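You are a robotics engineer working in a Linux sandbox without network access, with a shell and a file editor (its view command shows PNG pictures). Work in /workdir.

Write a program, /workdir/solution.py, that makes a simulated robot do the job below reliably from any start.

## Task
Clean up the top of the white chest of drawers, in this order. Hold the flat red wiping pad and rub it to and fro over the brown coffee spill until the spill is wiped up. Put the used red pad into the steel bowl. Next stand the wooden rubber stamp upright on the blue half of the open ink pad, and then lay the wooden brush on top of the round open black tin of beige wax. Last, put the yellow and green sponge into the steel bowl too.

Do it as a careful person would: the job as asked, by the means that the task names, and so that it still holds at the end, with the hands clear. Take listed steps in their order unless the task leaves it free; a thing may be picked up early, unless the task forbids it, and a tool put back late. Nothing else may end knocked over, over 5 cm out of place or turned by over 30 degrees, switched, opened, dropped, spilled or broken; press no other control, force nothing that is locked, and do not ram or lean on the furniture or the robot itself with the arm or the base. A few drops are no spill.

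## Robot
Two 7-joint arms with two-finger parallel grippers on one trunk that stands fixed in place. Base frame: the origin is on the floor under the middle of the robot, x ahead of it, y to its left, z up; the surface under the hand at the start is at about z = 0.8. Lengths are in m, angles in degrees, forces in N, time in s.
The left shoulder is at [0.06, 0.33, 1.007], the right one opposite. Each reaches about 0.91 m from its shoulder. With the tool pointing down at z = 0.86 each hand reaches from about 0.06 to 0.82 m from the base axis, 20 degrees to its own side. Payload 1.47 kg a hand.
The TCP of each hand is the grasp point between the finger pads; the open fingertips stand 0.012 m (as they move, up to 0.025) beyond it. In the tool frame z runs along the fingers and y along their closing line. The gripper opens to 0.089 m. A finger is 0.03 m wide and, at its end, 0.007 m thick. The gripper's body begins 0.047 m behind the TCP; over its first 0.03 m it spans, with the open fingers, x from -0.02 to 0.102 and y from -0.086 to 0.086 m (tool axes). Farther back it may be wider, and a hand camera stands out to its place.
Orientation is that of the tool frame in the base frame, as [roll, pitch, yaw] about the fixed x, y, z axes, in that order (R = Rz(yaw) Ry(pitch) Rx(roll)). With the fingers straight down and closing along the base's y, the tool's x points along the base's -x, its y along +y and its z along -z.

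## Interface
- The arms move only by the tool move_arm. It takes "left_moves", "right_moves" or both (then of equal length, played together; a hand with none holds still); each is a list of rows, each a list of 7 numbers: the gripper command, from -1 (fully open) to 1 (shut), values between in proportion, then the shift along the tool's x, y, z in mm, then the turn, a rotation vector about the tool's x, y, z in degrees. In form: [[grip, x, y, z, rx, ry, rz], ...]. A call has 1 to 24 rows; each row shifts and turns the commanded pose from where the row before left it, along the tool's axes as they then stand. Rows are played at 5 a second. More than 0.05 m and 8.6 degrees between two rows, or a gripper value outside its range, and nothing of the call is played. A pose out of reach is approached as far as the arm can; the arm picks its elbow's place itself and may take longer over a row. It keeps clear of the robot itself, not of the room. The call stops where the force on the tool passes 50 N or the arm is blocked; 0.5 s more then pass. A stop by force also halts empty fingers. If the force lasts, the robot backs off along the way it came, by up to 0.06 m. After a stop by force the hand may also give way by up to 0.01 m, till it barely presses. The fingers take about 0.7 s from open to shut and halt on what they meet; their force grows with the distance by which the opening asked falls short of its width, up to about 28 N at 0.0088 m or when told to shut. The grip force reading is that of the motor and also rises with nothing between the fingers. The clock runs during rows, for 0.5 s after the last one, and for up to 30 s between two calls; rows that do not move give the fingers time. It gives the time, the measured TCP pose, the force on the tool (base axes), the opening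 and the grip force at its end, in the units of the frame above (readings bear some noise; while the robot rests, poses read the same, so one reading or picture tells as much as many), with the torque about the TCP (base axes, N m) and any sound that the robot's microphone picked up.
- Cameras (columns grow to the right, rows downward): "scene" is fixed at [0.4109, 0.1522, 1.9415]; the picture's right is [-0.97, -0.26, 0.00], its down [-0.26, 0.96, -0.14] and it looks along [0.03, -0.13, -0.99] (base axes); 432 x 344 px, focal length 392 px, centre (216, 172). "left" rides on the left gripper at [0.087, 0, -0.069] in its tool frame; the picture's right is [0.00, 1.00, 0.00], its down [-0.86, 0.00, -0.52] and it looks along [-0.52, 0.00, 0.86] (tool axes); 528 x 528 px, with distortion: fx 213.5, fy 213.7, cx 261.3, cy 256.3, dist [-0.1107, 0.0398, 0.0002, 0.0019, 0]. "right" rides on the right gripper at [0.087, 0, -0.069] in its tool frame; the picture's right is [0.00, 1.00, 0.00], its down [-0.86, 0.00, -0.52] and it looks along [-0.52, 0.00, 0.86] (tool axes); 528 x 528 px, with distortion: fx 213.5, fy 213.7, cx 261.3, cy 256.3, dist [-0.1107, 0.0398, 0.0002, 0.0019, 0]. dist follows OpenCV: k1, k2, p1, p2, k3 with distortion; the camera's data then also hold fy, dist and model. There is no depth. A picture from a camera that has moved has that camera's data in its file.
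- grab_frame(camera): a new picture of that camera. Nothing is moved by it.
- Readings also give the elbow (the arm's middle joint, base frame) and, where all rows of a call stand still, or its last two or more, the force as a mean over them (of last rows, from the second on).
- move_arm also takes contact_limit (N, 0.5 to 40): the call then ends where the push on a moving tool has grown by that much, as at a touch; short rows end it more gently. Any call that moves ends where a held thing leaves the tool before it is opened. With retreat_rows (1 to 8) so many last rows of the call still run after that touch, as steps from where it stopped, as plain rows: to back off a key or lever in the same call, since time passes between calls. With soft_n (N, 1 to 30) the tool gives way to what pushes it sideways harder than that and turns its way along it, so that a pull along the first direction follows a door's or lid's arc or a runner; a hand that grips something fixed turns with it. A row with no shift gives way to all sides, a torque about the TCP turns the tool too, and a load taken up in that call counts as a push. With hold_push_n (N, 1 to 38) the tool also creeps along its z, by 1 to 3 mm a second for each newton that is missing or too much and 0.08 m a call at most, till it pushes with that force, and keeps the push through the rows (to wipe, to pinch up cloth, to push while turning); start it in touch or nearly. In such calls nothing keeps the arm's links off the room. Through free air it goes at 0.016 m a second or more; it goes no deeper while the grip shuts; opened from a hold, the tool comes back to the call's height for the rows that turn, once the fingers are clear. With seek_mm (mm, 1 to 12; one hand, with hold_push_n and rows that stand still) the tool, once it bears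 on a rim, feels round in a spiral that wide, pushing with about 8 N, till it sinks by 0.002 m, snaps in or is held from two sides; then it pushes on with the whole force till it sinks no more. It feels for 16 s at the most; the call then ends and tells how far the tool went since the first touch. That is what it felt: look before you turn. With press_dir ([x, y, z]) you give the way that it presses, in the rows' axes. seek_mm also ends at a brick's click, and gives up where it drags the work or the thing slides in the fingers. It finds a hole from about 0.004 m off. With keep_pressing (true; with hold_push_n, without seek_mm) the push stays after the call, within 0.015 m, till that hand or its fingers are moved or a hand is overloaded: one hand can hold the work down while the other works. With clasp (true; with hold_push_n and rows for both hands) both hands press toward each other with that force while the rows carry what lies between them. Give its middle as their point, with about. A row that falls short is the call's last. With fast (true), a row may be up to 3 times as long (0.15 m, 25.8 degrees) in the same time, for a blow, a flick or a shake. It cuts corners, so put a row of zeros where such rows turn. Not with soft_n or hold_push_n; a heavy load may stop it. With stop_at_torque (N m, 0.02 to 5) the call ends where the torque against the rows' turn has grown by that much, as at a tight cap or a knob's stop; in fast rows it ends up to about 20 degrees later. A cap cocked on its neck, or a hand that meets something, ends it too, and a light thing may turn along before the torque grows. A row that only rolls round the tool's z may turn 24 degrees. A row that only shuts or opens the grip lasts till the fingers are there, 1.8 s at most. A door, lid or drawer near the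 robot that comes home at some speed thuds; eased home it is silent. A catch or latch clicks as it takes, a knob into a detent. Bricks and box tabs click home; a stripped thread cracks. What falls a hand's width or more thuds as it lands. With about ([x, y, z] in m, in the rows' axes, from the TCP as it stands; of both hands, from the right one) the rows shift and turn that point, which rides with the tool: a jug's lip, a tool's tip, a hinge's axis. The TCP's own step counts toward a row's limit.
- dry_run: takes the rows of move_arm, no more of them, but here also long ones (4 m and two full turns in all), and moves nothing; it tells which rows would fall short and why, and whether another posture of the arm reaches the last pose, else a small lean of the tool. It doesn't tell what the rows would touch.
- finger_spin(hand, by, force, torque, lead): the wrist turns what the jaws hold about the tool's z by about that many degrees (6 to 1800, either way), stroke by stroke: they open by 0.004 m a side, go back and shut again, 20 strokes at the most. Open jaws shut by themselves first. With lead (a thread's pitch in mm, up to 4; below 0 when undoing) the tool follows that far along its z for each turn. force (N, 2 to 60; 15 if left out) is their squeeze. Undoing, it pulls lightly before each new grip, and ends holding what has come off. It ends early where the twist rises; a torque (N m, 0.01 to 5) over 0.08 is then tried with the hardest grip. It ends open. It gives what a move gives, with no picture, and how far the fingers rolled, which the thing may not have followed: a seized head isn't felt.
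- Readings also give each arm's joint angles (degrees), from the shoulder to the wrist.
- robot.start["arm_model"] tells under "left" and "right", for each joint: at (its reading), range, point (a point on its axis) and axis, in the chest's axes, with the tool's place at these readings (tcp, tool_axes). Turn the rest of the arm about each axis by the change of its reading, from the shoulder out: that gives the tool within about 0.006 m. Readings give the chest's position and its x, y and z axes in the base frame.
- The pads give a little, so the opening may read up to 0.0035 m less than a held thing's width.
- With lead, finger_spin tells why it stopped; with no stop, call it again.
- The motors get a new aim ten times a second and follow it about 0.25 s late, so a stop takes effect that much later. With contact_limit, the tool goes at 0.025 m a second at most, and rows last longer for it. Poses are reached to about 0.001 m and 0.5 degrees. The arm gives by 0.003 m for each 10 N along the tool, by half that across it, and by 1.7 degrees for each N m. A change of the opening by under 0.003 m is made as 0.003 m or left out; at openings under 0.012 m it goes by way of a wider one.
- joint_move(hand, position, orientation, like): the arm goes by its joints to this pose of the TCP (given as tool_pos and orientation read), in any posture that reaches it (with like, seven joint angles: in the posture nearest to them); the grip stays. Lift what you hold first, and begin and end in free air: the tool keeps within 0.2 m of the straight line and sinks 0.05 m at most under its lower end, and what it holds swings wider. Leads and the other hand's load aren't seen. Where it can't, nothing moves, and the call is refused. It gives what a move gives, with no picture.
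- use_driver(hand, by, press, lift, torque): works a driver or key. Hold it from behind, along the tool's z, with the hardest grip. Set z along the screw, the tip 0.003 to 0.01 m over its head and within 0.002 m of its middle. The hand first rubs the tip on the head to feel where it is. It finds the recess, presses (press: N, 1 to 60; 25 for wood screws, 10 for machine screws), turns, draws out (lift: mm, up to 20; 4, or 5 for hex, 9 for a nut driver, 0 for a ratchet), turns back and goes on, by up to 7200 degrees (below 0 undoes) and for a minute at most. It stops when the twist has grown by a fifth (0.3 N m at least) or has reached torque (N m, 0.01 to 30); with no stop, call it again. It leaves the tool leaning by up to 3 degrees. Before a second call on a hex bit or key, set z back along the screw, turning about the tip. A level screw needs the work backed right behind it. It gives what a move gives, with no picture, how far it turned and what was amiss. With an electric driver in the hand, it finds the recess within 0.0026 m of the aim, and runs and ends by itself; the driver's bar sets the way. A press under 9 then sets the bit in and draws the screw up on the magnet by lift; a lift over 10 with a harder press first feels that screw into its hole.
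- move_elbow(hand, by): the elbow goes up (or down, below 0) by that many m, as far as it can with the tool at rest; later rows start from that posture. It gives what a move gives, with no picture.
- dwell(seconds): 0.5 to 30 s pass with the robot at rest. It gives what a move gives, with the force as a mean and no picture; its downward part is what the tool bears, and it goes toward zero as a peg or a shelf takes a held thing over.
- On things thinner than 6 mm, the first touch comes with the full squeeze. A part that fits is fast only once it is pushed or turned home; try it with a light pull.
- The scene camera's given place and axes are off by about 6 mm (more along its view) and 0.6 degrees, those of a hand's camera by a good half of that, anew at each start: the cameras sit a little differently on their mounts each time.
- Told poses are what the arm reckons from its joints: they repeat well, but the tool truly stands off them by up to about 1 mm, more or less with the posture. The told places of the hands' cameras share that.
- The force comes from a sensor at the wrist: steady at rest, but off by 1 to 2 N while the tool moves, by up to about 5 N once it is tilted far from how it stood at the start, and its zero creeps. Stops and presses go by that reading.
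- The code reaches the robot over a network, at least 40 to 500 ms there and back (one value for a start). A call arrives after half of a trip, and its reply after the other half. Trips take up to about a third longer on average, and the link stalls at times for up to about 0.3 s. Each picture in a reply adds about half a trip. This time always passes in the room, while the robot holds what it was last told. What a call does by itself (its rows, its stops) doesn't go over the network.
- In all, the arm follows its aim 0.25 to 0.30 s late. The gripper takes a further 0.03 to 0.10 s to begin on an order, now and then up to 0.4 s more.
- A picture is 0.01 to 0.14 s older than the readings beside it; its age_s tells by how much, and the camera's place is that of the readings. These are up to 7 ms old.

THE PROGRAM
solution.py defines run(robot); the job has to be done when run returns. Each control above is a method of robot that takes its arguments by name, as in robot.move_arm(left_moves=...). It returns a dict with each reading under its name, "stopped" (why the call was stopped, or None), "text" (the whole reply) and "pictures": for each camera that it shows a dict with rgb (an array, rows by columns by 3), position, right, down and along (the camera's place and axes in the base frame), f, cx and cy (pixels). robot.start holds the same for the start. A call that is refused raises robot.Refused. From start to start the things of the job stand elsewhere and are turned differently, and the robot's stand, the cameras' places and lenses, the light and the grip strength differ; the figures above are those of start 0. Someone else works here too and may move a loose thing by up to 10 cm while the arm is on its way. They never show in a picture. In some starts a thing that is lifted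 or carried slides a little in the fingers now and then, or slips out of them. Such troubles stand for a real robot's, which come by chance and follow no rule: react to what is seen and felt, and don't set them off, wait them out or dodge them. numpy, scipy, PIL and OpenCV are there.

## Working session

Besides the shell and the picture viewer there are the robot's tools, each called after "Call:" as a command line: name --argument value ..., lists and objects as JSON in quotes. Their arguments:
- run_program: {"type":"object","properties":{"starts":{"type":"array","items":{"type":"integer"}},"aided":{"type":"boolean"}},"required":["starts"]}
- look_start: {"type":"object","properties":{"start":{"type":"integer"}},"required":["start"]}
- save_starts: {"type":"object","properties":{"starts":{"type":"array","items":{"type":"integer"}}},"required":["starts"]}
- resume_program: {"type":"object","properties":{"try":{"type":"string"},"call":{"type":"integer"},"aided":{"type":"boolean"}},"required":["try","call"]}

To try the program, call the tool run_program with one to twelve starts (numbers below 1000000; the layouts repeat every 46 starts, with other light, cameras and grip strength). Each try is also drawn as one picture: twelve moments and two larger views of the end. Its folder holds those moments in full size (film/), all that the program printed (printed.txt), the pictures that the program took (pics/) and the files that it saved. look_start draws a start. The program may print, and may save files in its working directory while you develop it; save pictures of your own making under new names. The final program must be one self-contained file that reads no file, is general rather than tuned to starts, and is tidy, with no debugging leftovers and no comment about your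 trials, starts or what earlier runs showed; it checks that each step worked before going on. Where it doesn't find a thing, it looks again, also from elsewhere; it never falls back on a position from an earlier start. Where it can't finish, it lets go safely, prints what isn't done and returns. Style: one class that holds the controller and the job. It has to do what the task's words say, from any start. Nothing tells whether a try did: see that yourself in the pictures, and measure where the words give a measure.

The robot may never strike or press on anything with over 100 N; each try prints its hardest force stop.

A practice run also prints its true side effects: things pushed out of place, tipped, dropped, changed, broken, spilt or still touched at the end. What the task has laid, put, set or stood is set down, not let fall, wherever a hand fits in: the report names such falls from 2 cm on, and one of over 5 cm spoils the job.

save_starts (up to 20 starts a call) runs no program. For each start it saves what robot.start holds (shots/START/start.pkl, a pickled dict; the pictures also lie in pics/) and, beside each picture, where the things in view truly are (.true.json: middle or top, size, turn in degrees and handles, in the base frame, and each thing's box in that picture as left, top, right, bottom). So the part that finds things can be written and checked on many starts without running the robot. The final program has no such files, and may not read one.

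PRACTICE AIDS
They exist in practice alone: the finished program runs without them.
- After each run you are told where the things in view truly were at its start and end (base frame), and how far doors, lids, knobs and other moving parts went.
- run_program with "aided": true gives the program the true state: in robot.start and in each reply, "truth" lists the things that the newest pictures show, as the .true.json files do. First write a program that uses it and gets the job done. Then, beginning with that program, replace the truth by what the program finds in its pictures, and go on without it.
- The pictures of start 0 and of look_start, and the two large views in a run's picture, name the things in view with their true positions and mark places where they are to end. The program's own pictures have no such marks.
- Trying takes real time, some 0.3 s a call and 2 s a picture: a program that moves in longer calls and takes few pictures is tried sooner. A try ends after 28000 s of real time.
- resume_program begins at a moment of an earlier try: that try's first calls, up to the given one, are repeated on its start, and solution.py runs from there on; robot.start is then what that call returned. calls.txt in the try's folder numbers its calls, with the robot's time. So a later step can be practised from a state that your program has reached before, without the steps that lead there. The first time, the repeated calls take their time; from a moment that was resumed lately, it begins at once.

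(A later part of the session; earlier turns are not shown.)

```bash
cd /workdir && wc -l src/*.py dev/*.py && cat src/a_geom.py
```

```text
   375 src/a_geom.py
   199 src/b_vision.py
   168 src/c_see.py
   231 src/d_move.py
   203 src/e_plan.py
   304 src/f_job.py
  1480 dev/_all.py
    46 dev/common.py
    38 dev/e1.py
    24 dev/e2.py
    24 dev/e3.py
    45 dev/e4.py
    25 dev/e5.py
    52 dev/e6.py
    46 dev/e7.py
    23 dev/e8.py
    13 dev/e9.py
    97 dev/fake.py
    43 dev/k2.py
    36 dev/kin.py
     6 dev/mont.py
    22 dev/p1.py
    30 dev/p2.py
    11 dev/p3.py
    19 dev/p4.py
     9 dev/q1.py
    37 dev/q2.py
    50 dev/rep.py
     8 dev/t1.py
     8 dev/t2.py
    28 dev/t3.py
    18 dev/t4.py
    72 dev/trace.py
    72 dev/xlib.py
  3862 total
"""Clean up the top of the chest of drawers.

The spill is wiped up with the red pad, the pad goes into the bowl, the stamp onto the ink
pad, the brush onto the wax tin and the sponge into the bowl.

Things are found by fitting their outlines to colour masks of the hand cameras' pictures,
mapped onto the plane of the top. Grasps and ways are chosen with a model of the arms and of
the room. A pose is (x, y, z, yaw, tilt, roll): with all angles 0 the fingers point down and
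the camera is on the far side; tilt leans the fingertips toward the camera's side.
"""
import functools
import heapq
import itertools
import math
from collections import Counter
from contextlib import contextmanager, suppress
from types import SimpleNamespace as Record

import cv2
import numpy as np
from scipy.spatial.transform import Rotation

TOP = 0.8  # height of the chest's top
DEPTH, WIDTH = 0.49, 1.04  # its size
WALL_GAP = 0.02  # from its back edge to the wall
SHELF_DEPTH, SHELF_HEIGHT = 0.30, 1.39  # the shelf on that wall
SIDES = {"left": 1, "right": -1}
OPEN = 0.0887  # widest gap of the fingers
UP = np.array([0.0, 0.0, 1.0])

CELL = 0.002  # grid on the plane of the top that pictures are mapped onto
ORIGIN = np.array([0.10, -0.76])
GRID = np.stack(np.mgrid[:480, :800], -1) * CELL + ORIGIN


# ---------------------------------------------------------------- geometry

def frames(angles):
    """Tool axes for (yaw, tilt, roll)."""
    angles = np.asarray(angles, float)
    turn = Rotation.from_euler("ZYX", angles.reshape(-1, 3) * [1, -1, 1], degrees=True)
    return (turn.as_matrix() * [1, -1, -1]).reshape(angles.shape[:-1] + (3, 3))


def angles_of(axes):
    """(yaw, tilt, roll) for tool axes."""
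    turn = Rotation.from_matrix(axes.reshape(-1, 3, 3) * [1, -1, -1])
    return (turn.as_euler("ZYX", degrees=True) * [1, -1, 1]).reshape(axes.shape[:-2] + (3,))


def attitudes(yaw, pitch=0, roll=0):
    """The axes of a thing, for arrays of angles."""
    angles = np.stack(np.broadcast_arrays(yaw, pitch, roll), -1)
    return Rotation.from_euler("ZYX", angles, degrees=True).as_matrix()


def spin(yaw):
    """Rotation about the vertical."""
    c, s = math.cos(math.radians(yaw)), math.sin(math.radians(yaw))
    return np.array([[c, -s, 0], [s, c, 0], [0, 0, 1.0]])


def heading(yaw):
    """Level unit vectors in these directions."""
    yaw = np.radians(yaw)
    return np.stack([np.cos(yaw), np.sin(yaw), np.zeros_like(yaw)], -1)


def bearing(vector):
    return np.degrees(np.arctan2(vector[..., 1], vector[..., 0]))


def wrap(angle, period=360):
    return (angle + period / 2) % period - period / 2


def norm(vector):
    return np.linalg.norm(vector, axis=-1)


def combinations(*choices):
    """One array for each list of choices, together running through all combinations."""
    return [grid.ravel() for grid in np.meshgrid(*choices, indexing="ij")]


def shifted(pose, shift):
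    return pose + np.concatenate([shift, np.zeros_like(shift)], -1)


def lifted(pose, rise):
    """The pose backed off by this height, between straight up and along the fingers."""
    back = heading(pose[..., 3]) * np.tan(np.radians(pose[..., 4:5].clip(0) / 2))
    return shifted(pose, (UP - back) * np.asarray(rise)[..., None])


def mirrored(pose, hand):
    """A pose of the left hand, for either hand."""
    return pose * [1, SIDES[hand], 1, SIDES[hand], 1, SIDES[hand]]


def between(a, b, steps):
    """Evenly spaced poses after a, up to b."""
    part = np.linspace(0, 1, steps + 1)[1:, None]
    return a[..., None, :] + (b - a)[..., None, :] * part


def alike(a, b):
    """Whether two poses differ by little."""
    return norm(a[:3] - b[:3]) < 0.02 and np.abs(wrap(a[3:] - b[3:])).max() < 20


def crowded(room):
    """A cost for the lack of room."""
    return np.where(room < 0.005, np.inf, 3 * (1 - room / 0.024).clip(0) ** 2)


def cheapest(costs, surcharge):
    """Pairs of total cost and index, the lowest first; surcharges are worked out only as needed."""
    order, heap = np.argsort(costs)[:np.isfinite(costs).sum()], []
    for first in range(0, len(order), 300):
        some = order[first:first + 300]
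        while heap and heap[0][0] <= costs[some[0]]:
            yield heapq.heappop(heap)
        for total, i in zip(costs[some] + surcharge(some), some):
            if total < np.inf:
                heapq.heappush(heap, (total, i))
    yield from sorted(heap)


def carried(poses, points):
    """Points given in the tool frame, at these poses."""
    return points @ np.swapaxes(frames(poses[..., 3:]), -1, -2) + poses[..., None, :3]


# ---------------------------------------------------------------- the things

def block(length, width, low, high, y=0.0):
    return np.stack(combinations([-length / 2, length / 2], [y - width / 2, y + width / 2], [low, high]), -1)


def lathe(*rings):
    """Corners of a round body, from its (radius, height) profile."""
    return np.concatenate([heading(np.arange(0, 360, 20.0)) * r + UP * z for r, z in rings])


# Convex parts; the origin is under the middle of a thing and x runs along it.
SHAPES = {
    "pad": [block(0.15, 0.10, 0, 0.009)],
    "stamp": [block(0.062, 0.032, 0, 0.02), lathe((0.008, 0.02), (0.008, 0.04)),
              lathe((0.008, 0.038), (0.016, 0.06), (0.014, 0.07), (0.006, 0.078))],
    "brush": [block(0.12, 0.036, 0, 0.036)],
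    "sponge": [block(0.09, 0.06, 0, 0.032)],
    "ink pad": [block(0.11, 0.072, 0, 0.014), block(0.11, 0.072, 0, 0.007, y=0.073)],
    "tin": [lathe((0.038, 0), (0.038, 0.018))],
    "bowl": [lathe((0.068, 0), (0.113, 0.096))],
    "bottle": [lathe((0.04, 0), (0.04, 0.15)), lathe((0.055, 0.15), (0.055, 0.225))],
    "timer": [lathe((0.033, 0), (0.033, 0.062))],
    "jug": [lathe((0.048, 0), (0.064, 0.145))],
}
FELT = block(0.10, 0.062, 0.010, 0.014)
WAX = lathe((0.0355, 0.016))
KNOB = 0.061  # height of the middle of the stamp's knob
RIM_RADIUS, RIM_HEIGHT = 0.107, 0.095

# Hue, saturation and value ranges, with the white of the top as value 1.
COLOURS = {
    "red": [((-14, 12), (0.40, 1), (0.12, 2))],
    "blue": [((212, 250), (0.40, 1), (0.2, 2))],
    "beige": [((34, 48), (0.27, 0.58), (0.72, 2))],
    "wood": [((19, 36), (0.27, 0.66), (0.25, 2))],
    "bristle": [((33, 58), (0.11, 0.50), (0.07, 0.82))],
    "green": [((95, 160), (0.20, 1), (0.15, 1))],
    "sponge": [((95, 160), (0.20, 1), (0.15, 1)), ((43, 95), (0.42, 1), (0.2, 2))],
    "brown": [((14, 36), (0.45, 1), (0.25, 1.2))],
    "stained": [((14, 42), (0.16, 1), (0.25, 1.5))],
}


def resting(colour, parts, axis=(0, 0, 0), lift=0.0, period=180, doubt=0.0):
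    """One way for a thing to rest: how it is tipped, and which parts show which colour."""
    tip = Rotation.from_rotvec(axis, degrees=True).as_matrix()
    return Record(colour=colour, parts=parts, tip=tip, lift=lift, period=period, doubt=doubt)


RESTS = {
    "pad": [resting("red", SHAPES["pad"])],
    "ink pad": [resting("blue", [FELT])],
    "tin": [resting("beige", [WAX], period=0)],
    "brush": [resting("bristle", SHAPES["brush"])],
    "stamp": [resting("wood", SHAPES["stamp"]),
              resting("wood", SHAPES["stamp"], (90, 0, 0), 0.016, 360, 0.03),
              resting("wood", SHAPES["stamp"], (0, 90, 0), 0.031, 360, 0.06),
              resting("wood", SHAPES["stamp"], (0, 110, 0), 0.036, 360, 0.06)],
    "sponge": [resting("green", [block(0.088, 0.058, 0.025, 0.032)]),
               resting("sponge", SHAPES["sponge"], doubt=0.3),
               resting("sponge", SHAPES["sponge"], (90, 0, 0), 0.03, doubt=0.35)],
    "bottle": [resting("green", [lathe((0.03, 0), (0.032, 0.1), (0.014, 0.16))], period=0)],
    "timer": [resting("red", [lathe((0.029, 0.04), (0.027, 0.056))], period=0)],
    "jug": [resting("glass", [lathe((0.045, 0), (0.058, 0.145))], period=0)],
}


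# Finger gaps: round a thing, asked for to grip it, read while it is held, and to let it go.
GRIPS = {
    "pad": Record(open=OPEN, shut=0.0, held=(0.003, 0.03), release=OPEN),
    "stamp": Record(open=0.064, shut=0.0, held=(0.022, 0.038), release=0.056),
    "brush": Record(open=0.064, shut=0.0, held=(0.028, 0.046), release=0.05),
    "sponge": Record(open=OPEN, shut=0.042, held=(0.02, 0.06), release=0.08),
}

# The pad is held by a fold at one end; its other half is a flap beside the fingers. Along
# the closing line from the TCP toward the flap: what lies on the top, and what wipes.
PAD_SPAN, PAD_HALF = (-0.03, 0.08), 0.053
WIPE_SPAN, WIPE_HALF = (0.004, 0.064), 0.044
PAD_HANG = 0.105  # how far the flap hangs below the TCP
HANGING_PAD = block(0.04, 0.1, -PAD_HANG, 0.0)
WIPE_HEIGHT = 0.03  # of the TCP over the top while it wipes
SPECK = 0.00004  # an area too small to tell from the grain of a picture


def placed(thing, parts=None):
    """The corners of a thing's parts in the base frame."""
    return [part @ thing.axes.T + thing.at for part in parts or SHAPES[thing.name]]


def prism(corners):
    """An upright box or cylinder round these corners."""
    flat = corners[:, :2].astype(np.float32)
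    middle, size, yaw = cv2.minAreaRect(flat)
    centre, radius = cv2.minEnclosingCircle(flat)
    box = Record(at=np.array(middle), yaw=yaw, half=np.array(size) / 2, radius=0.0,
                 bottom=corners[:, 2].min(), top=corners[:, 2].max())
    if math.pi * radius ** 2 < size[0] * size[1]:
        box.at, box.half, box.radius = np.array(centre), np.zeros(2), radius
    return box


def beside(box, points):
    """Level distance of points from a prism; below 0 inside it."""
    local = np.abs((points[..., :2] - box.at) @ spin(box.yaw)[:2, :2]) - box.half
    u, v = local[..., 0], local[..., 1]
    return np.hypot(u.clip(0), v.clip(0)) + np.maximum(u, v).clip(None, 0) - box.radius


# ---------------------------------------------------------------- the arms

def arm_model(start, hand):
    given = start["arm_model"][hand]
    chest = np.array(start["chest position"])
    axis = np.array(given["axis"]) / norm(np.array(given["axis"]))[:, None]
    return Record(zero=np.radians(given["at"]), limits=np.radians(given["range"]), axis=axis,
                  cross=np.array([np.cross(np.eye(3), a) for a in axis]),
                  point=np.array(given["point"]) + chest, tcp=np.array(given["tcp"]) + chest,
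                  tool=np.array(given["tool_axes"]).T, shoulder=np.array(given["point"][0]) + chest)


def forward(arm, joints):
    """TCP, tool axes, and a point and the axis of each joint, for rows of joint angles."""
    turn = (joints - arm.zero)[..., None, None]
    steps = np.eye(3) + np.sin(turn) * arm.cross + (1 - np.cos(turn)) * (arm.cross @ arm.cross)
    axes, shift = np.broadcast_to(np.eye(3), (len(joints), 3, 3)), 0.0
    points, lines = np.empty((2, len(joints), 7, 3))
    for i in range(7):
        points[:, i], lines[:, i] = axes @ arm.point[i] + shift, axes @ arm.axis[i]
        axes = axes @ steps[:, i]
        shift = points[:, i] - axes @ arm.point[i]
    return axes @ arm.tcp + shift, axes @ arm.tool, points, lines


def inverse(arm, joints, poses, rounds, ease=0.0):
    """Damped least squares toward the poses; ease untwists the arm as far as they allow."""
    wanted = frames(poses[:, 3:])
    for _ in range(rounds):
        tcp, axes, points, lines = forward(arm, joints)
        turn = Rotation.from_matrix(wanted @ axes.transpose(0, 2, 1)).as_rotvec()
        error = np.c_[poses[:, :3] - tcp, 0.3 * turn]
        miss = norm(error)
        error *= np.minimum(1, 0.1 / (miss + 1e-9))[:, None]
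        slope = np.concatenate([np.cross(lines, tcp[:, None] - points), 0.3 * lines], 2)
        free = -ease * joints * [0, 0, 1, 0, 0.5, 0, 0]
        error -= (free[:, None] @ slope)[:, 0]
        gain = np.linalg.solve(slope.transpose(0, 2, 1) @ slope + 1e-4 * np.eye(6), error[..., None])
        joints = (joints + free + (slope @ gain)[..., 0]).clip(*arm.limits.T)
    return joints, miss


def easy_posture(arm, pose):
    """The posture with the elbow up and the wrist untwisted that reaches a pose."""
    sense, out = arm.axis[0, 2], bearing(pose[:3] - arm.shoulder)
    joints = np.radians([[sense * out, 10, 0, 100, 0, 80, -sense * wrap(pose[3] - out)]])
    joints, _ = inverse(arm, joints, pose[None], 40, ease=0.2)
    return inverse(arm, joints, pose[None], 5)[0][0]


def follow(arm, joints, ways):
    """The postures that the arm takes along each way, and whether it keeps up with the way."""
    joints = np.tile(joints, (len(ways), 1))
    postures, sound = [], np.ones(len(ways), bool)
    for poses in ways.transpose(1, 0, 2):
        after, miss = inverse(arm, joints, poses, 3)
        sound &= (miss < 0.002) & (np.abs(after - joints).max(1) < 0.6)
        joints = after
        postures.append(joints)
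    slack = np.minimum(joints - arm.limits[:, 0], arm.limits[:, 1] - joints).min(1)
    return np.stack(postures, 1), sound & (slack > 0.1)


def stretch(arm, poses):
    """The least distance from shoulder to wrist that these poses need; the arm has 0.648 m."""
    along = frames(poses[..., 3:])[..., 2]
    span = poses[..., :3] - 0.247 * along - arm.shoulder
    axial = (span * along).sum(-1)
    return np.hypot(np.sqrt(norm(span) ** 2 - axial ** 2) - 0.076, axial)


def finger_reach(gap):
    """How far the fingertips stand beyond the TCP; they swing forward as they close."""
    return math.sqrt(0.055 ** 2 - (gap / 2 - 0.0088) ** 2) - 0.030


def rod(a, b, radius):
    """Balls (x, y, z, radius) in a row."""
    count = 1 + math.ceil(norm(np.subtract(b, a)) / max(1.5 * radius, 0.011))
    return np.c_[np.linspace(a, b, count), np.full(count, radius)]


def packed(corners, radius):
    """Balls that fill the box round these corners."""
    low, high = corners.min(0), corners.max(0)
    inset = np.minimum(radius, (high - low) / 2)
    rows = [np.linspace(a, b, 1 + math.ceil((b - a) / (2.2 * radius))) for a, b in zip(low + inset, high - inset)]
    return np.stack(combinations(*rows, [1.25 * radius]), -1)


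def hand_balls(gap):
    """The gripper with its camera and the wrist, as balls in the tool frame."""
    inner, tip = gap / 2, finger_reach(gap)
    knuckle = 0.042 + 0.75 * inner
    half = [rod((x, inner + 0.004, tip - 0.004), (x, inner + 0.009, tip - 0.048), 0.004) for x in (-0.011, 0, 0.011)]
    for x in (-0.008, 0.008):
        half += [rod((x, inner + 0.012, tip - 0.054), (x, knuckle, tip - 0.068), 0.01),
                 rod((x, knuckle - 0.012, tip - 0.08), (x, 0.045, -0.085), 0.01),
                 rod((2 * x, 0.006, -0.051), (2 * x, 0.044, -0.051), 0.008)]
    half = np.concatenate(half)
    return np.concatenate([
        half, half * [1, -1, 1, 1],
        rod((0, -0.026, -0.074), (0, 0.026, -0.074), 0.028), rod((0, -0.018, -0.11), (0, 0.018, -0.11), 0.037),
        rod((0, 0, -0.16), (0, 0, -0.25), 0.05), rod((-0.043, 0, -0.087), (-0.043, 0, -0.105), 0.018),
        rod((0.094, 0, -0.064), (0.094, 0, -0.086), 0.019), rod((0.045, 0, -0.117), (0.075, 0, -0.103), 0.01)])


CAMERA = np.array([0.087, 0, -0.069])
HAND_BULK = np.array([[0, 0, -0.04, 0.09], [0.08, 0, -0.08, 0.045], [0, 0, -0.14, 0.06], [0, 0, -0.23, 0.06]])
LINK_RADII = np.array([0.07] * 4 + [0.06] * 5 + [0.07] * 2 + [0.05])


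def arm_balls(arm, joints, tool_balls):
    """Centres and radii of balls that cover the arm and its tool, for rows of joint angles."""
    tcp, axes, points, lines = forward(arm, joints)
    shoulder, elbow, wrist, forearm = points[:, 0], points[:, 3], points[:, 4], lines[:, 4]
    crook = wrist + forearm * ((elbow - wrist) * forearm).sum(1, keepdims=True)
    links = [between(shoulder, elbow, 4), between(crook, wrist, 7), between(wrist, tcp - 0.247 * axes[..., 2], 2)[:, :1]]
    tool = tool_balls[:, :3] @ axes.transpose(0, 2, 1) + tcp[:, None]
    return np.concatenate(links + [tool], 1), np.r_[LINK_RADII, tool_balls[:, 3]]


def unhidden(eye, points, centres, radii):
    """Which points the eye sees past these balls."""
    toward, rays = centres - eye, points - eye
    far = norm(toward)
    apart = (far > radii + 0.015) & (centres[:, 2] + radii > points[..., 2].min())
    cones = np.sqrt(1 - (radii[apart] / far[apart]) ** 2)
    cosines = (rays / norm(rays)[..., None]).astype(np.float32) @ (toward[apart] / far[apart, None]).T.astype(np.float32)
    return (cosines < cones).all(-1)
```

```bash
cd /workdir && cat src/b_vision.py src/c_see.py
```

```text
# ---------------------------------------------------------------- pictures

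def pixels(picture, points):
    """Where points appear in a picture; far outside it if they are behind the camera."""
    offset = points - picture["position"]
    depth = offset @ picture["along"]
    x, y = (offset @ picture[axis] / np.maximum(depth, 1e-3) for axis in ("right", "down"))
    k1, k2, p1, p2, k3 = picture.get("dist", np.zeros(5))
    square = np.minimum(x * x + y * y, 100)
    gain = 1 + square * (k1 + square * (k2 + square * k3))
    u = picture["cx"] + picture["f"] * (x * gain + 2 * p1 * x * y + p2 * (square + 2 * x * x))
    v = picture["cy"] + picture.get("fy", picture["f"]) * (y * gain + p1 * (square + 2 * y * y) + 2 * p2 * x * y)
    return np.where(depth > 1e-3, u, -1e4), v


def in_frame(picture, u, v):
    rows, columns = picture["rgb"].shape[:2]
    return (u > 1) & (u < columns - 2) & (v > 1) & (v < rows - 2)


def on_top(flat, height=0.0):
    return np.concatenate([flat, np.full_like(flat[..., :1], TOP + height)], -1)


def grown(mask, distance):
    """The mask widened by a distance, or narrowed by one below 0."""
    size = 2 * round(abs(distance) / CELL) + 1
    disc = cv2.getStructuringElement(cv2.MORPH_ELLIPSE, (size, size))
    return (cv2.dilate if distance > 0 else cv2.erode)(mask.astype(np.uint8), disc) > 0


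def make_view(picture, centres, radii, top):
    """A picture mapped onto the grid and balanced so that the top is white.

    The balls are what of the robot may hide the top; top marks the cells that belong to it.
    """
    eye = np.array(picture["position"])
    u, v = pixels(picture, on_top(GRID))
    rgb = cv2.GaussianBlur(picture["rgb"].astype(np.float32), (0, 0), 0.7)
    rgb = cv2.remap(rgb, u.astype(np.float32), v.astype(np.float32), cv2.INTER_LINEAR)
    clear = unhidden(eye, on_top(GRID[2::4, 2::4]), centres, radii + 0.003)
    seen = in_frame(picture, u, v) & clear.repeat(4, 0).repeat(4, 1)
    sample = rgb[::3, ::3][(seen & top)[::3, ::3]]
    if len(sample) < 300:
        sample = picture["rgb"][::4, ::4].reshape(-1, 3).astype(np.float32)
    light = sample.sum(1) + 1
    bright = sample[light >= np.percentile(light, 40)]
    rgb /= np.median(bright, 0) + 1e-3
    hue, saturation, value = cv2.split(cv2.cvtColor(rgb, cv2.COLOR_RGB2HSV))
    return Record(eye=eye, rgb=rgb, seen=seen, hsv=(wrap(hue - 120) + 120, saturation, value), masks={})


def coloured(view, colour):
    """The cells of a view that show a colour; clear glass is only a faint lack of red."""
    if colour not in view.masks:
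        if colour == "glass":
            red, green, _ = cv2.split(cv2.GaussianBlur(view.rgb, (0, 0), 2))
            mask = (green > 1.009 * red) & (green < 1.09 * red) & (green > 0.55)
        else:
            mask = np.any([np.all([(a >= low) & (a <= high) for a, (low, high) in zip(view.hsv, ranges)], 0)
                           for ranges in COLOURS[colour]], 0)
        view.masks[colour] = mask & view.seen
    return view.masks[colour]


def cast(view, points):
    """The grid cells in front of which points appear in a view, as (row, column)."""
    scale = (view.eye[2] - TOP) / np.maximum(view.eye[2] - points[..., 2:], 0.02)
    return (view.eye[:2] + (points[..., :2] - view.eye[:2]) * scale - ORIGIN) / CELL


def outline(view, parts, window=(slice(0, GRID.shape[0]), slice(0, GRID.shape[1]))):
    """The cells of a window that convex parts cover in a view."""
    rows, columns = window
    mask = np.zeros((rows.stop - rows.start, columns.stop - columns.start), np.uint8)
    for part in parts:
        corners = (cast(view, part) - (rows.start, columns.start))[:, ::-1]
        cv2.fillConvexPoly(mask, cv2.convexHull((corners * 16).astype(np.int32)), 1, shift=4)
    return mask


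def window_round(cells, margin):
    low = (cells.min(0) - margin / CELL).clip(0, np.subtract(GRID.shape[:2], 1)).astype(int)
    high = (cells.max(0) + margin / CELL).clip(low + 1, GRID.shape[:2]).astype(int)
    return slice(low[0], high[0]), slice(low[1], high[1])


def posed(name, rest, x, y, yaw, floor):
    return Record(name=name, rest=rest, yaw=yaw, floor=floor, axes=spin(yaw) @ rest.tip,
                  at=np.array([x, y, TOP + floor + rest.lift]))


def fit(name, rest, views, evidence, middle, floor):
    """The pose near a middle whose outline best matches the evidence (+1 for, -1 against).

    Its quality is the share of the outline that has the colour, less that of a band round it.
    """
    corners = np.concatenate(rest.parts) @ rest.tip.T
    centre = (corners.min(0) + corners.max(0)) / 2
    radius = norm((corners - centre)[:, :2]).max()
    bounds = block(2 * radius, 2 * radius, 0, corners[:, 2].max() + rest.lift) + on_top(middle, floor)
    windows = [window_round(cast(view, bounds), 0.04) for view in views]
    weights = [(view.eye[2] - TOP) ** -2 for view in views]

    def thing_at(guess):
        return posed(name, rest, *(guess[:2] - (spin(guess[2]) @ centre)[:2]), guess[2], floor)

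    def masks(guess):
        parts = placed(thing_at(guess), rest.parts)
        return [outline(view, parts, window) for view, window in zip(views, windows)]

    def total(found, maps):
        return sum(w * float((m * e[window]).sum()) for w, m, e, window in zip(weights, found, maps, windows))

    def score(guess):
        return total(masks(guess), evidence)

    best = max((np.r_[middle, yaw] for yaw in range(0, max(rest.period, 1), 20)), key=score)
    high = score(best)
    for size in (8, 4, 2, 1, 0.5):
        steps = np.diag([0.001, 0.001, 1.5])[:3 if rest.period else 2] * size
        for _ in range(6):
            value, guess = max(((score(g), g) for g in best + np.r_[steps, -steps]), key=lambda pair: pair[0])
            if value <= high:
                break
            high, best = value, guess
    inside = masks(best)
    band = [grown(mask, 0.014) & ~grown(mask, 0.005) for mask in inside]
    hits, known = [e > 0 for e in evidence], [e != 0 for e in evidence]
    thing = thing_at(best)
    thing.shown = max(float((m * k[w]).sum()) / max(m.sum(), 1) for m, k, w in zip(inside, known, windows))
    thing.quality = (total(inside, hits) / (total(inside, known) + 1) - rest.doubt
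                     - 1.5 * total(band, hits) / (total(band, known) + 1))
    return thing


def blobs(mask, least):
    """The connected patches of a mask with at least this area, the largest first."""
    count, labels, stats, _ = cv2.connectedComponentsWithStats(mask.astype(np.uint8))
    order = 1 + np.argsort(-stats[1:count, cv2.CC_STAT_AREA])
    return [labels == i for i in order if stats[i, cv2.CC_STAT_AREA] * CELL ** 2 >= least]


def slopes(view):
    """The change of log brightness along x and y, 0 where the view sees nothing."""
    level = cv2.GaussianBlur(np.log(view.rgb.mean(2) + 0.05), (0, 0), 0.8)
    sound = grown(view.seen, -0.006)
    return [change * sound for change in np.gradient(level)], sound


def find_top(views):
    """The x of the front edge and the y of the right edge of the chest's top.

    They are where two straight edges lie the size of the top apart, with plain white between.
    """
    edges = []
    for axis, size, across in ((0, DEPTH, (-0.3, 0.4)), (1, WIDTH, (0.36, 0.7))):
        line, other = GRID[:, 0, 0] if axis == 0 else GRID[0, :, 1], GRID[..., 1 - axis]
        edge, white, known = np.zeros((3, len(line)))
        for view in views:
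            change, sound = slopes(view)
            usable = sound & (other > across[0]) & (other < across[1])
            edge += np.abs((change[axis].clip(-0.04, 0.04) * usable).sum(1 - axis))
            white += (usable & (view.hsv[1] < 0.07) & (np.abs(view.hsv[2] - 1) < 0.2)).sum(1 - axis)
            known += usable.sum(1 - axis)
        span = round(size / CELL)
        plain = np.convolve(white / (known + 1), np.ones(span) / span, "valid")[:-1]
        edges.append(float(line[np.argmax(np.sqrt(edge[:-span] * edge[span:]) * plain ** 4)]))
    return edges


def find_rim(views, allowed):
    """The middle of the bowl, from the ring of edges that its rim shows, and the match."""
    reach = round(0.125 / CELL)
    x, y = np.mgrid[-reach:reach + 1, -reach:reach + 1] * CELL
    ring = np.exp(-((np.hypot(x, y) - RIM_RADIUS) / 0.006) ** 2)
    ring /= ring.sum()
    twice = 2 * np.arctan2(y, x)
    match, known = np.zeros((2,) + GRID.shape[:2], np.float32)
    for view in views:
        (dx, dy), sound = slopes(view)
        square = dx * dx + dy * dy + 0.025 ** 2
        cells = cast(view, on_top(GRID, RIM_HEIGHT)).astype(np.float32)
        layers = np.stack([(dx * dx - dy * dy) / square, 2 * dx * dy / square, sound], -1).astype(np.float32)
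        layers = cv2.split(cv2.remap(layers, cells[..., 1], cells[..., 0], cv2.INTER_LINEAR))
        for layer, kernel in zip(layers, (np.cos(twice), np.sin(twice))):
            match += cv2.filter2D(layer, -1, ring * kernel, borderType=cv2.BORDER_CONSTANT)
        known += cv2.filter2D(layers[2], -1, ring, borderType=cv2.BORDER_CONSTANT)
    quality = match / (known + 0.3) * allowed
    best = np.unravel_index(np.argmax(quality), quality.shape)
    return GRID[best], float(quality[best])


def lid_brightness(ink_pad, views):
    """How bright the views are where this pose of the ink pad puts its black lid."""
    values = [view.hsv[2][(outline(view, placed(ink_pad)[1:]) > 0) & view.seen] for view in views]
    return np.concatenate(values + [np.full(50, 0.6)]).mean()


# ---------------------------------------------------------------- the job

LOOSE = ("bowl", "pad", "stamp", "brush", "sponge", "ink pad", "tin")
STANDING = ("bottle", "timer", "jug")
TARGETS = {"pad": "bowl", "stamp": "ink pad", "brush": "tin", "sponge": "bowl"}  # in the job's order
PARK = np.array([0.40, 0.33, 1.16, 0, 32, -12])  # of the left hand; its camera overlooks the top
LOOKOUTS = np.array([[0.33, 0.20, 1.14, 0, 25, -5], [0.50, 0.22, 1.08, 0, 35, -5]])
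TRIES = 8


class Cleaner:
    """The controller and the job. A step that goes wrong raises RuntimeError and is tried again."""

    def __init__(self, robot):
        self.robot = robot
        self.now = robot.start
        self.arms = {hand: arm_model(robot.start, hand) for hand in SIDES}
        self.grip = {hand: -1.0 for hand in SIDES}
        self.held = {hand: None for hand in SIDES}
        self.things = {}
        self.views = []
        self.in_bowl = set()
        self.spill = self.dirty = None  # cells that the coffee covered, and that are yet to be wiped
        self.moved = Counter()  # how often things were moved off the spill
        self.displaced = np.zeros(3)  # and how far the ink pad was
        self.top = (np.abs(GRID[..., 0] - 0.55) < 0.2) & (np.abs(GRID[..., 1]) < 0.35)
        self.front = self.right = None

    # ------------------------------------------------------------ readings

    def joints(self, hand):
        return np.radians(self.now[f"{hand}_joint angles"])

    def gap(self, hand):
        return self.now[f"{hand}_finger_gap"]

    def pose(self, hand):
        axes = Rotation.from_euler("xyz", self.now[f"{hand}_orientation"], degrees=True).as_matrix()
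        return np.r_[self.now[f"{hand}_tool_pos"], angles_of(axes)]

    def tool_balls(self, hand):
        balls = hand_balls(self.gap(hand))
        return np.r_[balls, self.held[hand].balls] if self.held[hand] else balls

    def holds(self, hand, name):
        low, high = GRIPS[name].held
        return low < self.gap(hand) < high and self.now[f"{hand}_grasp_force"] > 2

    # ------------------------------------------------------------ seeing

    def view_of(self, picture):
        balls = [arm_balls(self.arms[hand], self.joints(hand)[None], self.tool_balls(hand)) for hand in SIDES]
        return make_view(picture, np.concatenate([centres[0] for centres, _ in balls]),
                         np.concatenate([radii for _, radii in balls]), self.top)

    def look(self, *cameras):
        return [self.view_of(self.robot.grab_frame(camera=camera)["pictures"][camera]) for camera in cameras]

    def inset(self, points):
        """How far points lie inside the edges of the top."""
        x, y = points[..., 0] - self.front, points[..., 1] - self.right
        return np.minimum(np.minimum(x, DEPTH - x), np.minimum(y, WIDTH - y))

    def covered(self, view, names):
        """The cells that these things hide in a view."""
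        return outline(view, [part for name in names if name in self.things for part in placed(self.things[name])]) > 0

    def floor_under(self, name, spot):
        """The height of what a thing at this spot rests on."""
        floor = 0.0
        if name in ("stamp", "brush", "sponge"):
            for support in {"ink pad", "tin"} & self.things.keys():
                box = prism(placed(self.things[support])[0])
                if beside(box, spot) < 0:
                    floor = box.top - TOP
        return floor

    def find(self, name, views):
        """The best match for a thing in these views, or None."""
        if name == "bowl":
            middle, quality = find_rim(views, self.inset(GRID) > 0.04)
            bowl = posed(name, resting(None, SHAPES[name]), *middle, 0.0, 0.0)
            bowl.quality, bowl.shown = quality, 1.0
            return bowl if quality > 0.25 else None
        zone = self.inset(GRID) > (0.01 if name == "jug" else -0.15)
        zones = [zone & view.seen & ~grown(self.covered(view, ["bowl"]), 0.006) for view in views]
        fronts = [self.covered(view, {"stamp", "brush", "sponge", *STANDING} - {name}) for view in views]
        found = []
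        for rest in RESTS[name]:
            if any(thing.quality > 0.85 - rest.doubt for thing in found):
                break
            evidence, middles = [], []
            height = (np.concatenate(rest.parts) @ rest.tip.T)[:, 2].mean() + rest.lift
            for view, zone, front in zip(views, zones, fronts):
                mask = coloured(view, rest.colour) & zone
                evidence.append(mask.astype(np.int8) - (zone & ~mask & ~front))
                for blob in blobs(grown(grown(grown(mask, 0.002), -0.006), 0.004), 0.0004)[:4]:
                    middle = GRID[blob].mean(0)
                    middle += (view.eye[:2] - middle) * height / (view.eye[2] - TOP)
                    if self.inset(middle) > -0.01 and all(norm(middle - other) > 0.02 for other in middles):
                        middles.append(middle)
            for middle in middles:
                thing = fit(name, rest, views, evidence, middle, self.floor_under(name, middle))
                if thing.shown > 0.3 and thing.quality + rest.doubt > 0.5:
                    found.append(thing)
        thing = max(found, key=lambda match: match.quality, default=None)
        if thing and name == "ink pad":
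            sides = [posed(name, thing.rest, *thing.at[:2], thing.yaw + turn, 0.0) for turn in (0, 180)]
            best = min(sides, key=lambda side: lid_brightness(side, views))
            thing.yaw, thing.axes = best.yaw, best.axes
        return thing

    def update(self, views, names=LOOSE, surely=False):
        """Take over the places of those things that the views show, and return their names."""
        shown = set()
        for name in names:
            if name not in self.in_bowl and not any(load and load.name == name for load in self.held.values()):
                thing = self.find(name, views)
                if thing and not (surely and thing.shown < 0.6):
                    self.things[name] = thing
                    shown.add(name)
        return shown

    def shows_in_bowl(self, name, views):
        """Whether the colour of the pad or the sponge fills a good part of the bowl's mouth."""
        mouth = [lathe((0.095, RIM_HEIGHT)) + self.things["bowl"].at]
        colour = "red" if name == "pad" else "sponge"
        shares = [(coloured(view, colour) & inside).sum() / inside.sum()
                  for view in views for inside in [outline(view, mouth) > 0] if inside.any()]
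        return max(shares, default=0) > 0.04

    def stain(self, views, colour):
        """The cells that have a colour in most views that see them, and those that any view sees."""
        wet, known = np.zeros((2,) + GRID.shape[:2], np.int8)
        for view in views:
            bare = view.seen & self.top & ~grown(self.covered(view, self.things), 0.004)
            wet += bare & coloured(view, colour)
            known += bare
        return 2 * wet > known, known > 0

    def survey(self, *needed):
        """Look over the top with both hands parked; seek from elsewhere what doesn't show."""
        for hand in SIDES:
            self.park(hand)
        self.views = self.look(*SIDES)
        missing = self.account(self.views, needed)
        for lookout in LOOKOUTS:
            for hand in SIDES:
                if missing:
                    self.travel(hand, mirrored(lookout, hand))
                    self.views += self.look(hand)
                    self.park(hand)
                    missing &= self.account(self.views[-1:], missing) & self.account(self.views, missing)
        if missing:
            missing = self.account(self.look("scene"), missing)
        if missing:
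            raise RuntimeError("can't find the " + " or the ".join(sorted(missing)))

    def account(self, views, needed):
        """Update what is known from these views, and return which needed things they don't show."""
        shown = self.update(views)
        for name in {"pad", "sponge"} - shown - self.in_bowl:
            if "bowl" in shown and self.shows_in_bowl(name, views):
                self.in_bowl.add(name)
                self.things.pop(name, None)
        return set(needed) - shown - self.in_bowl
```

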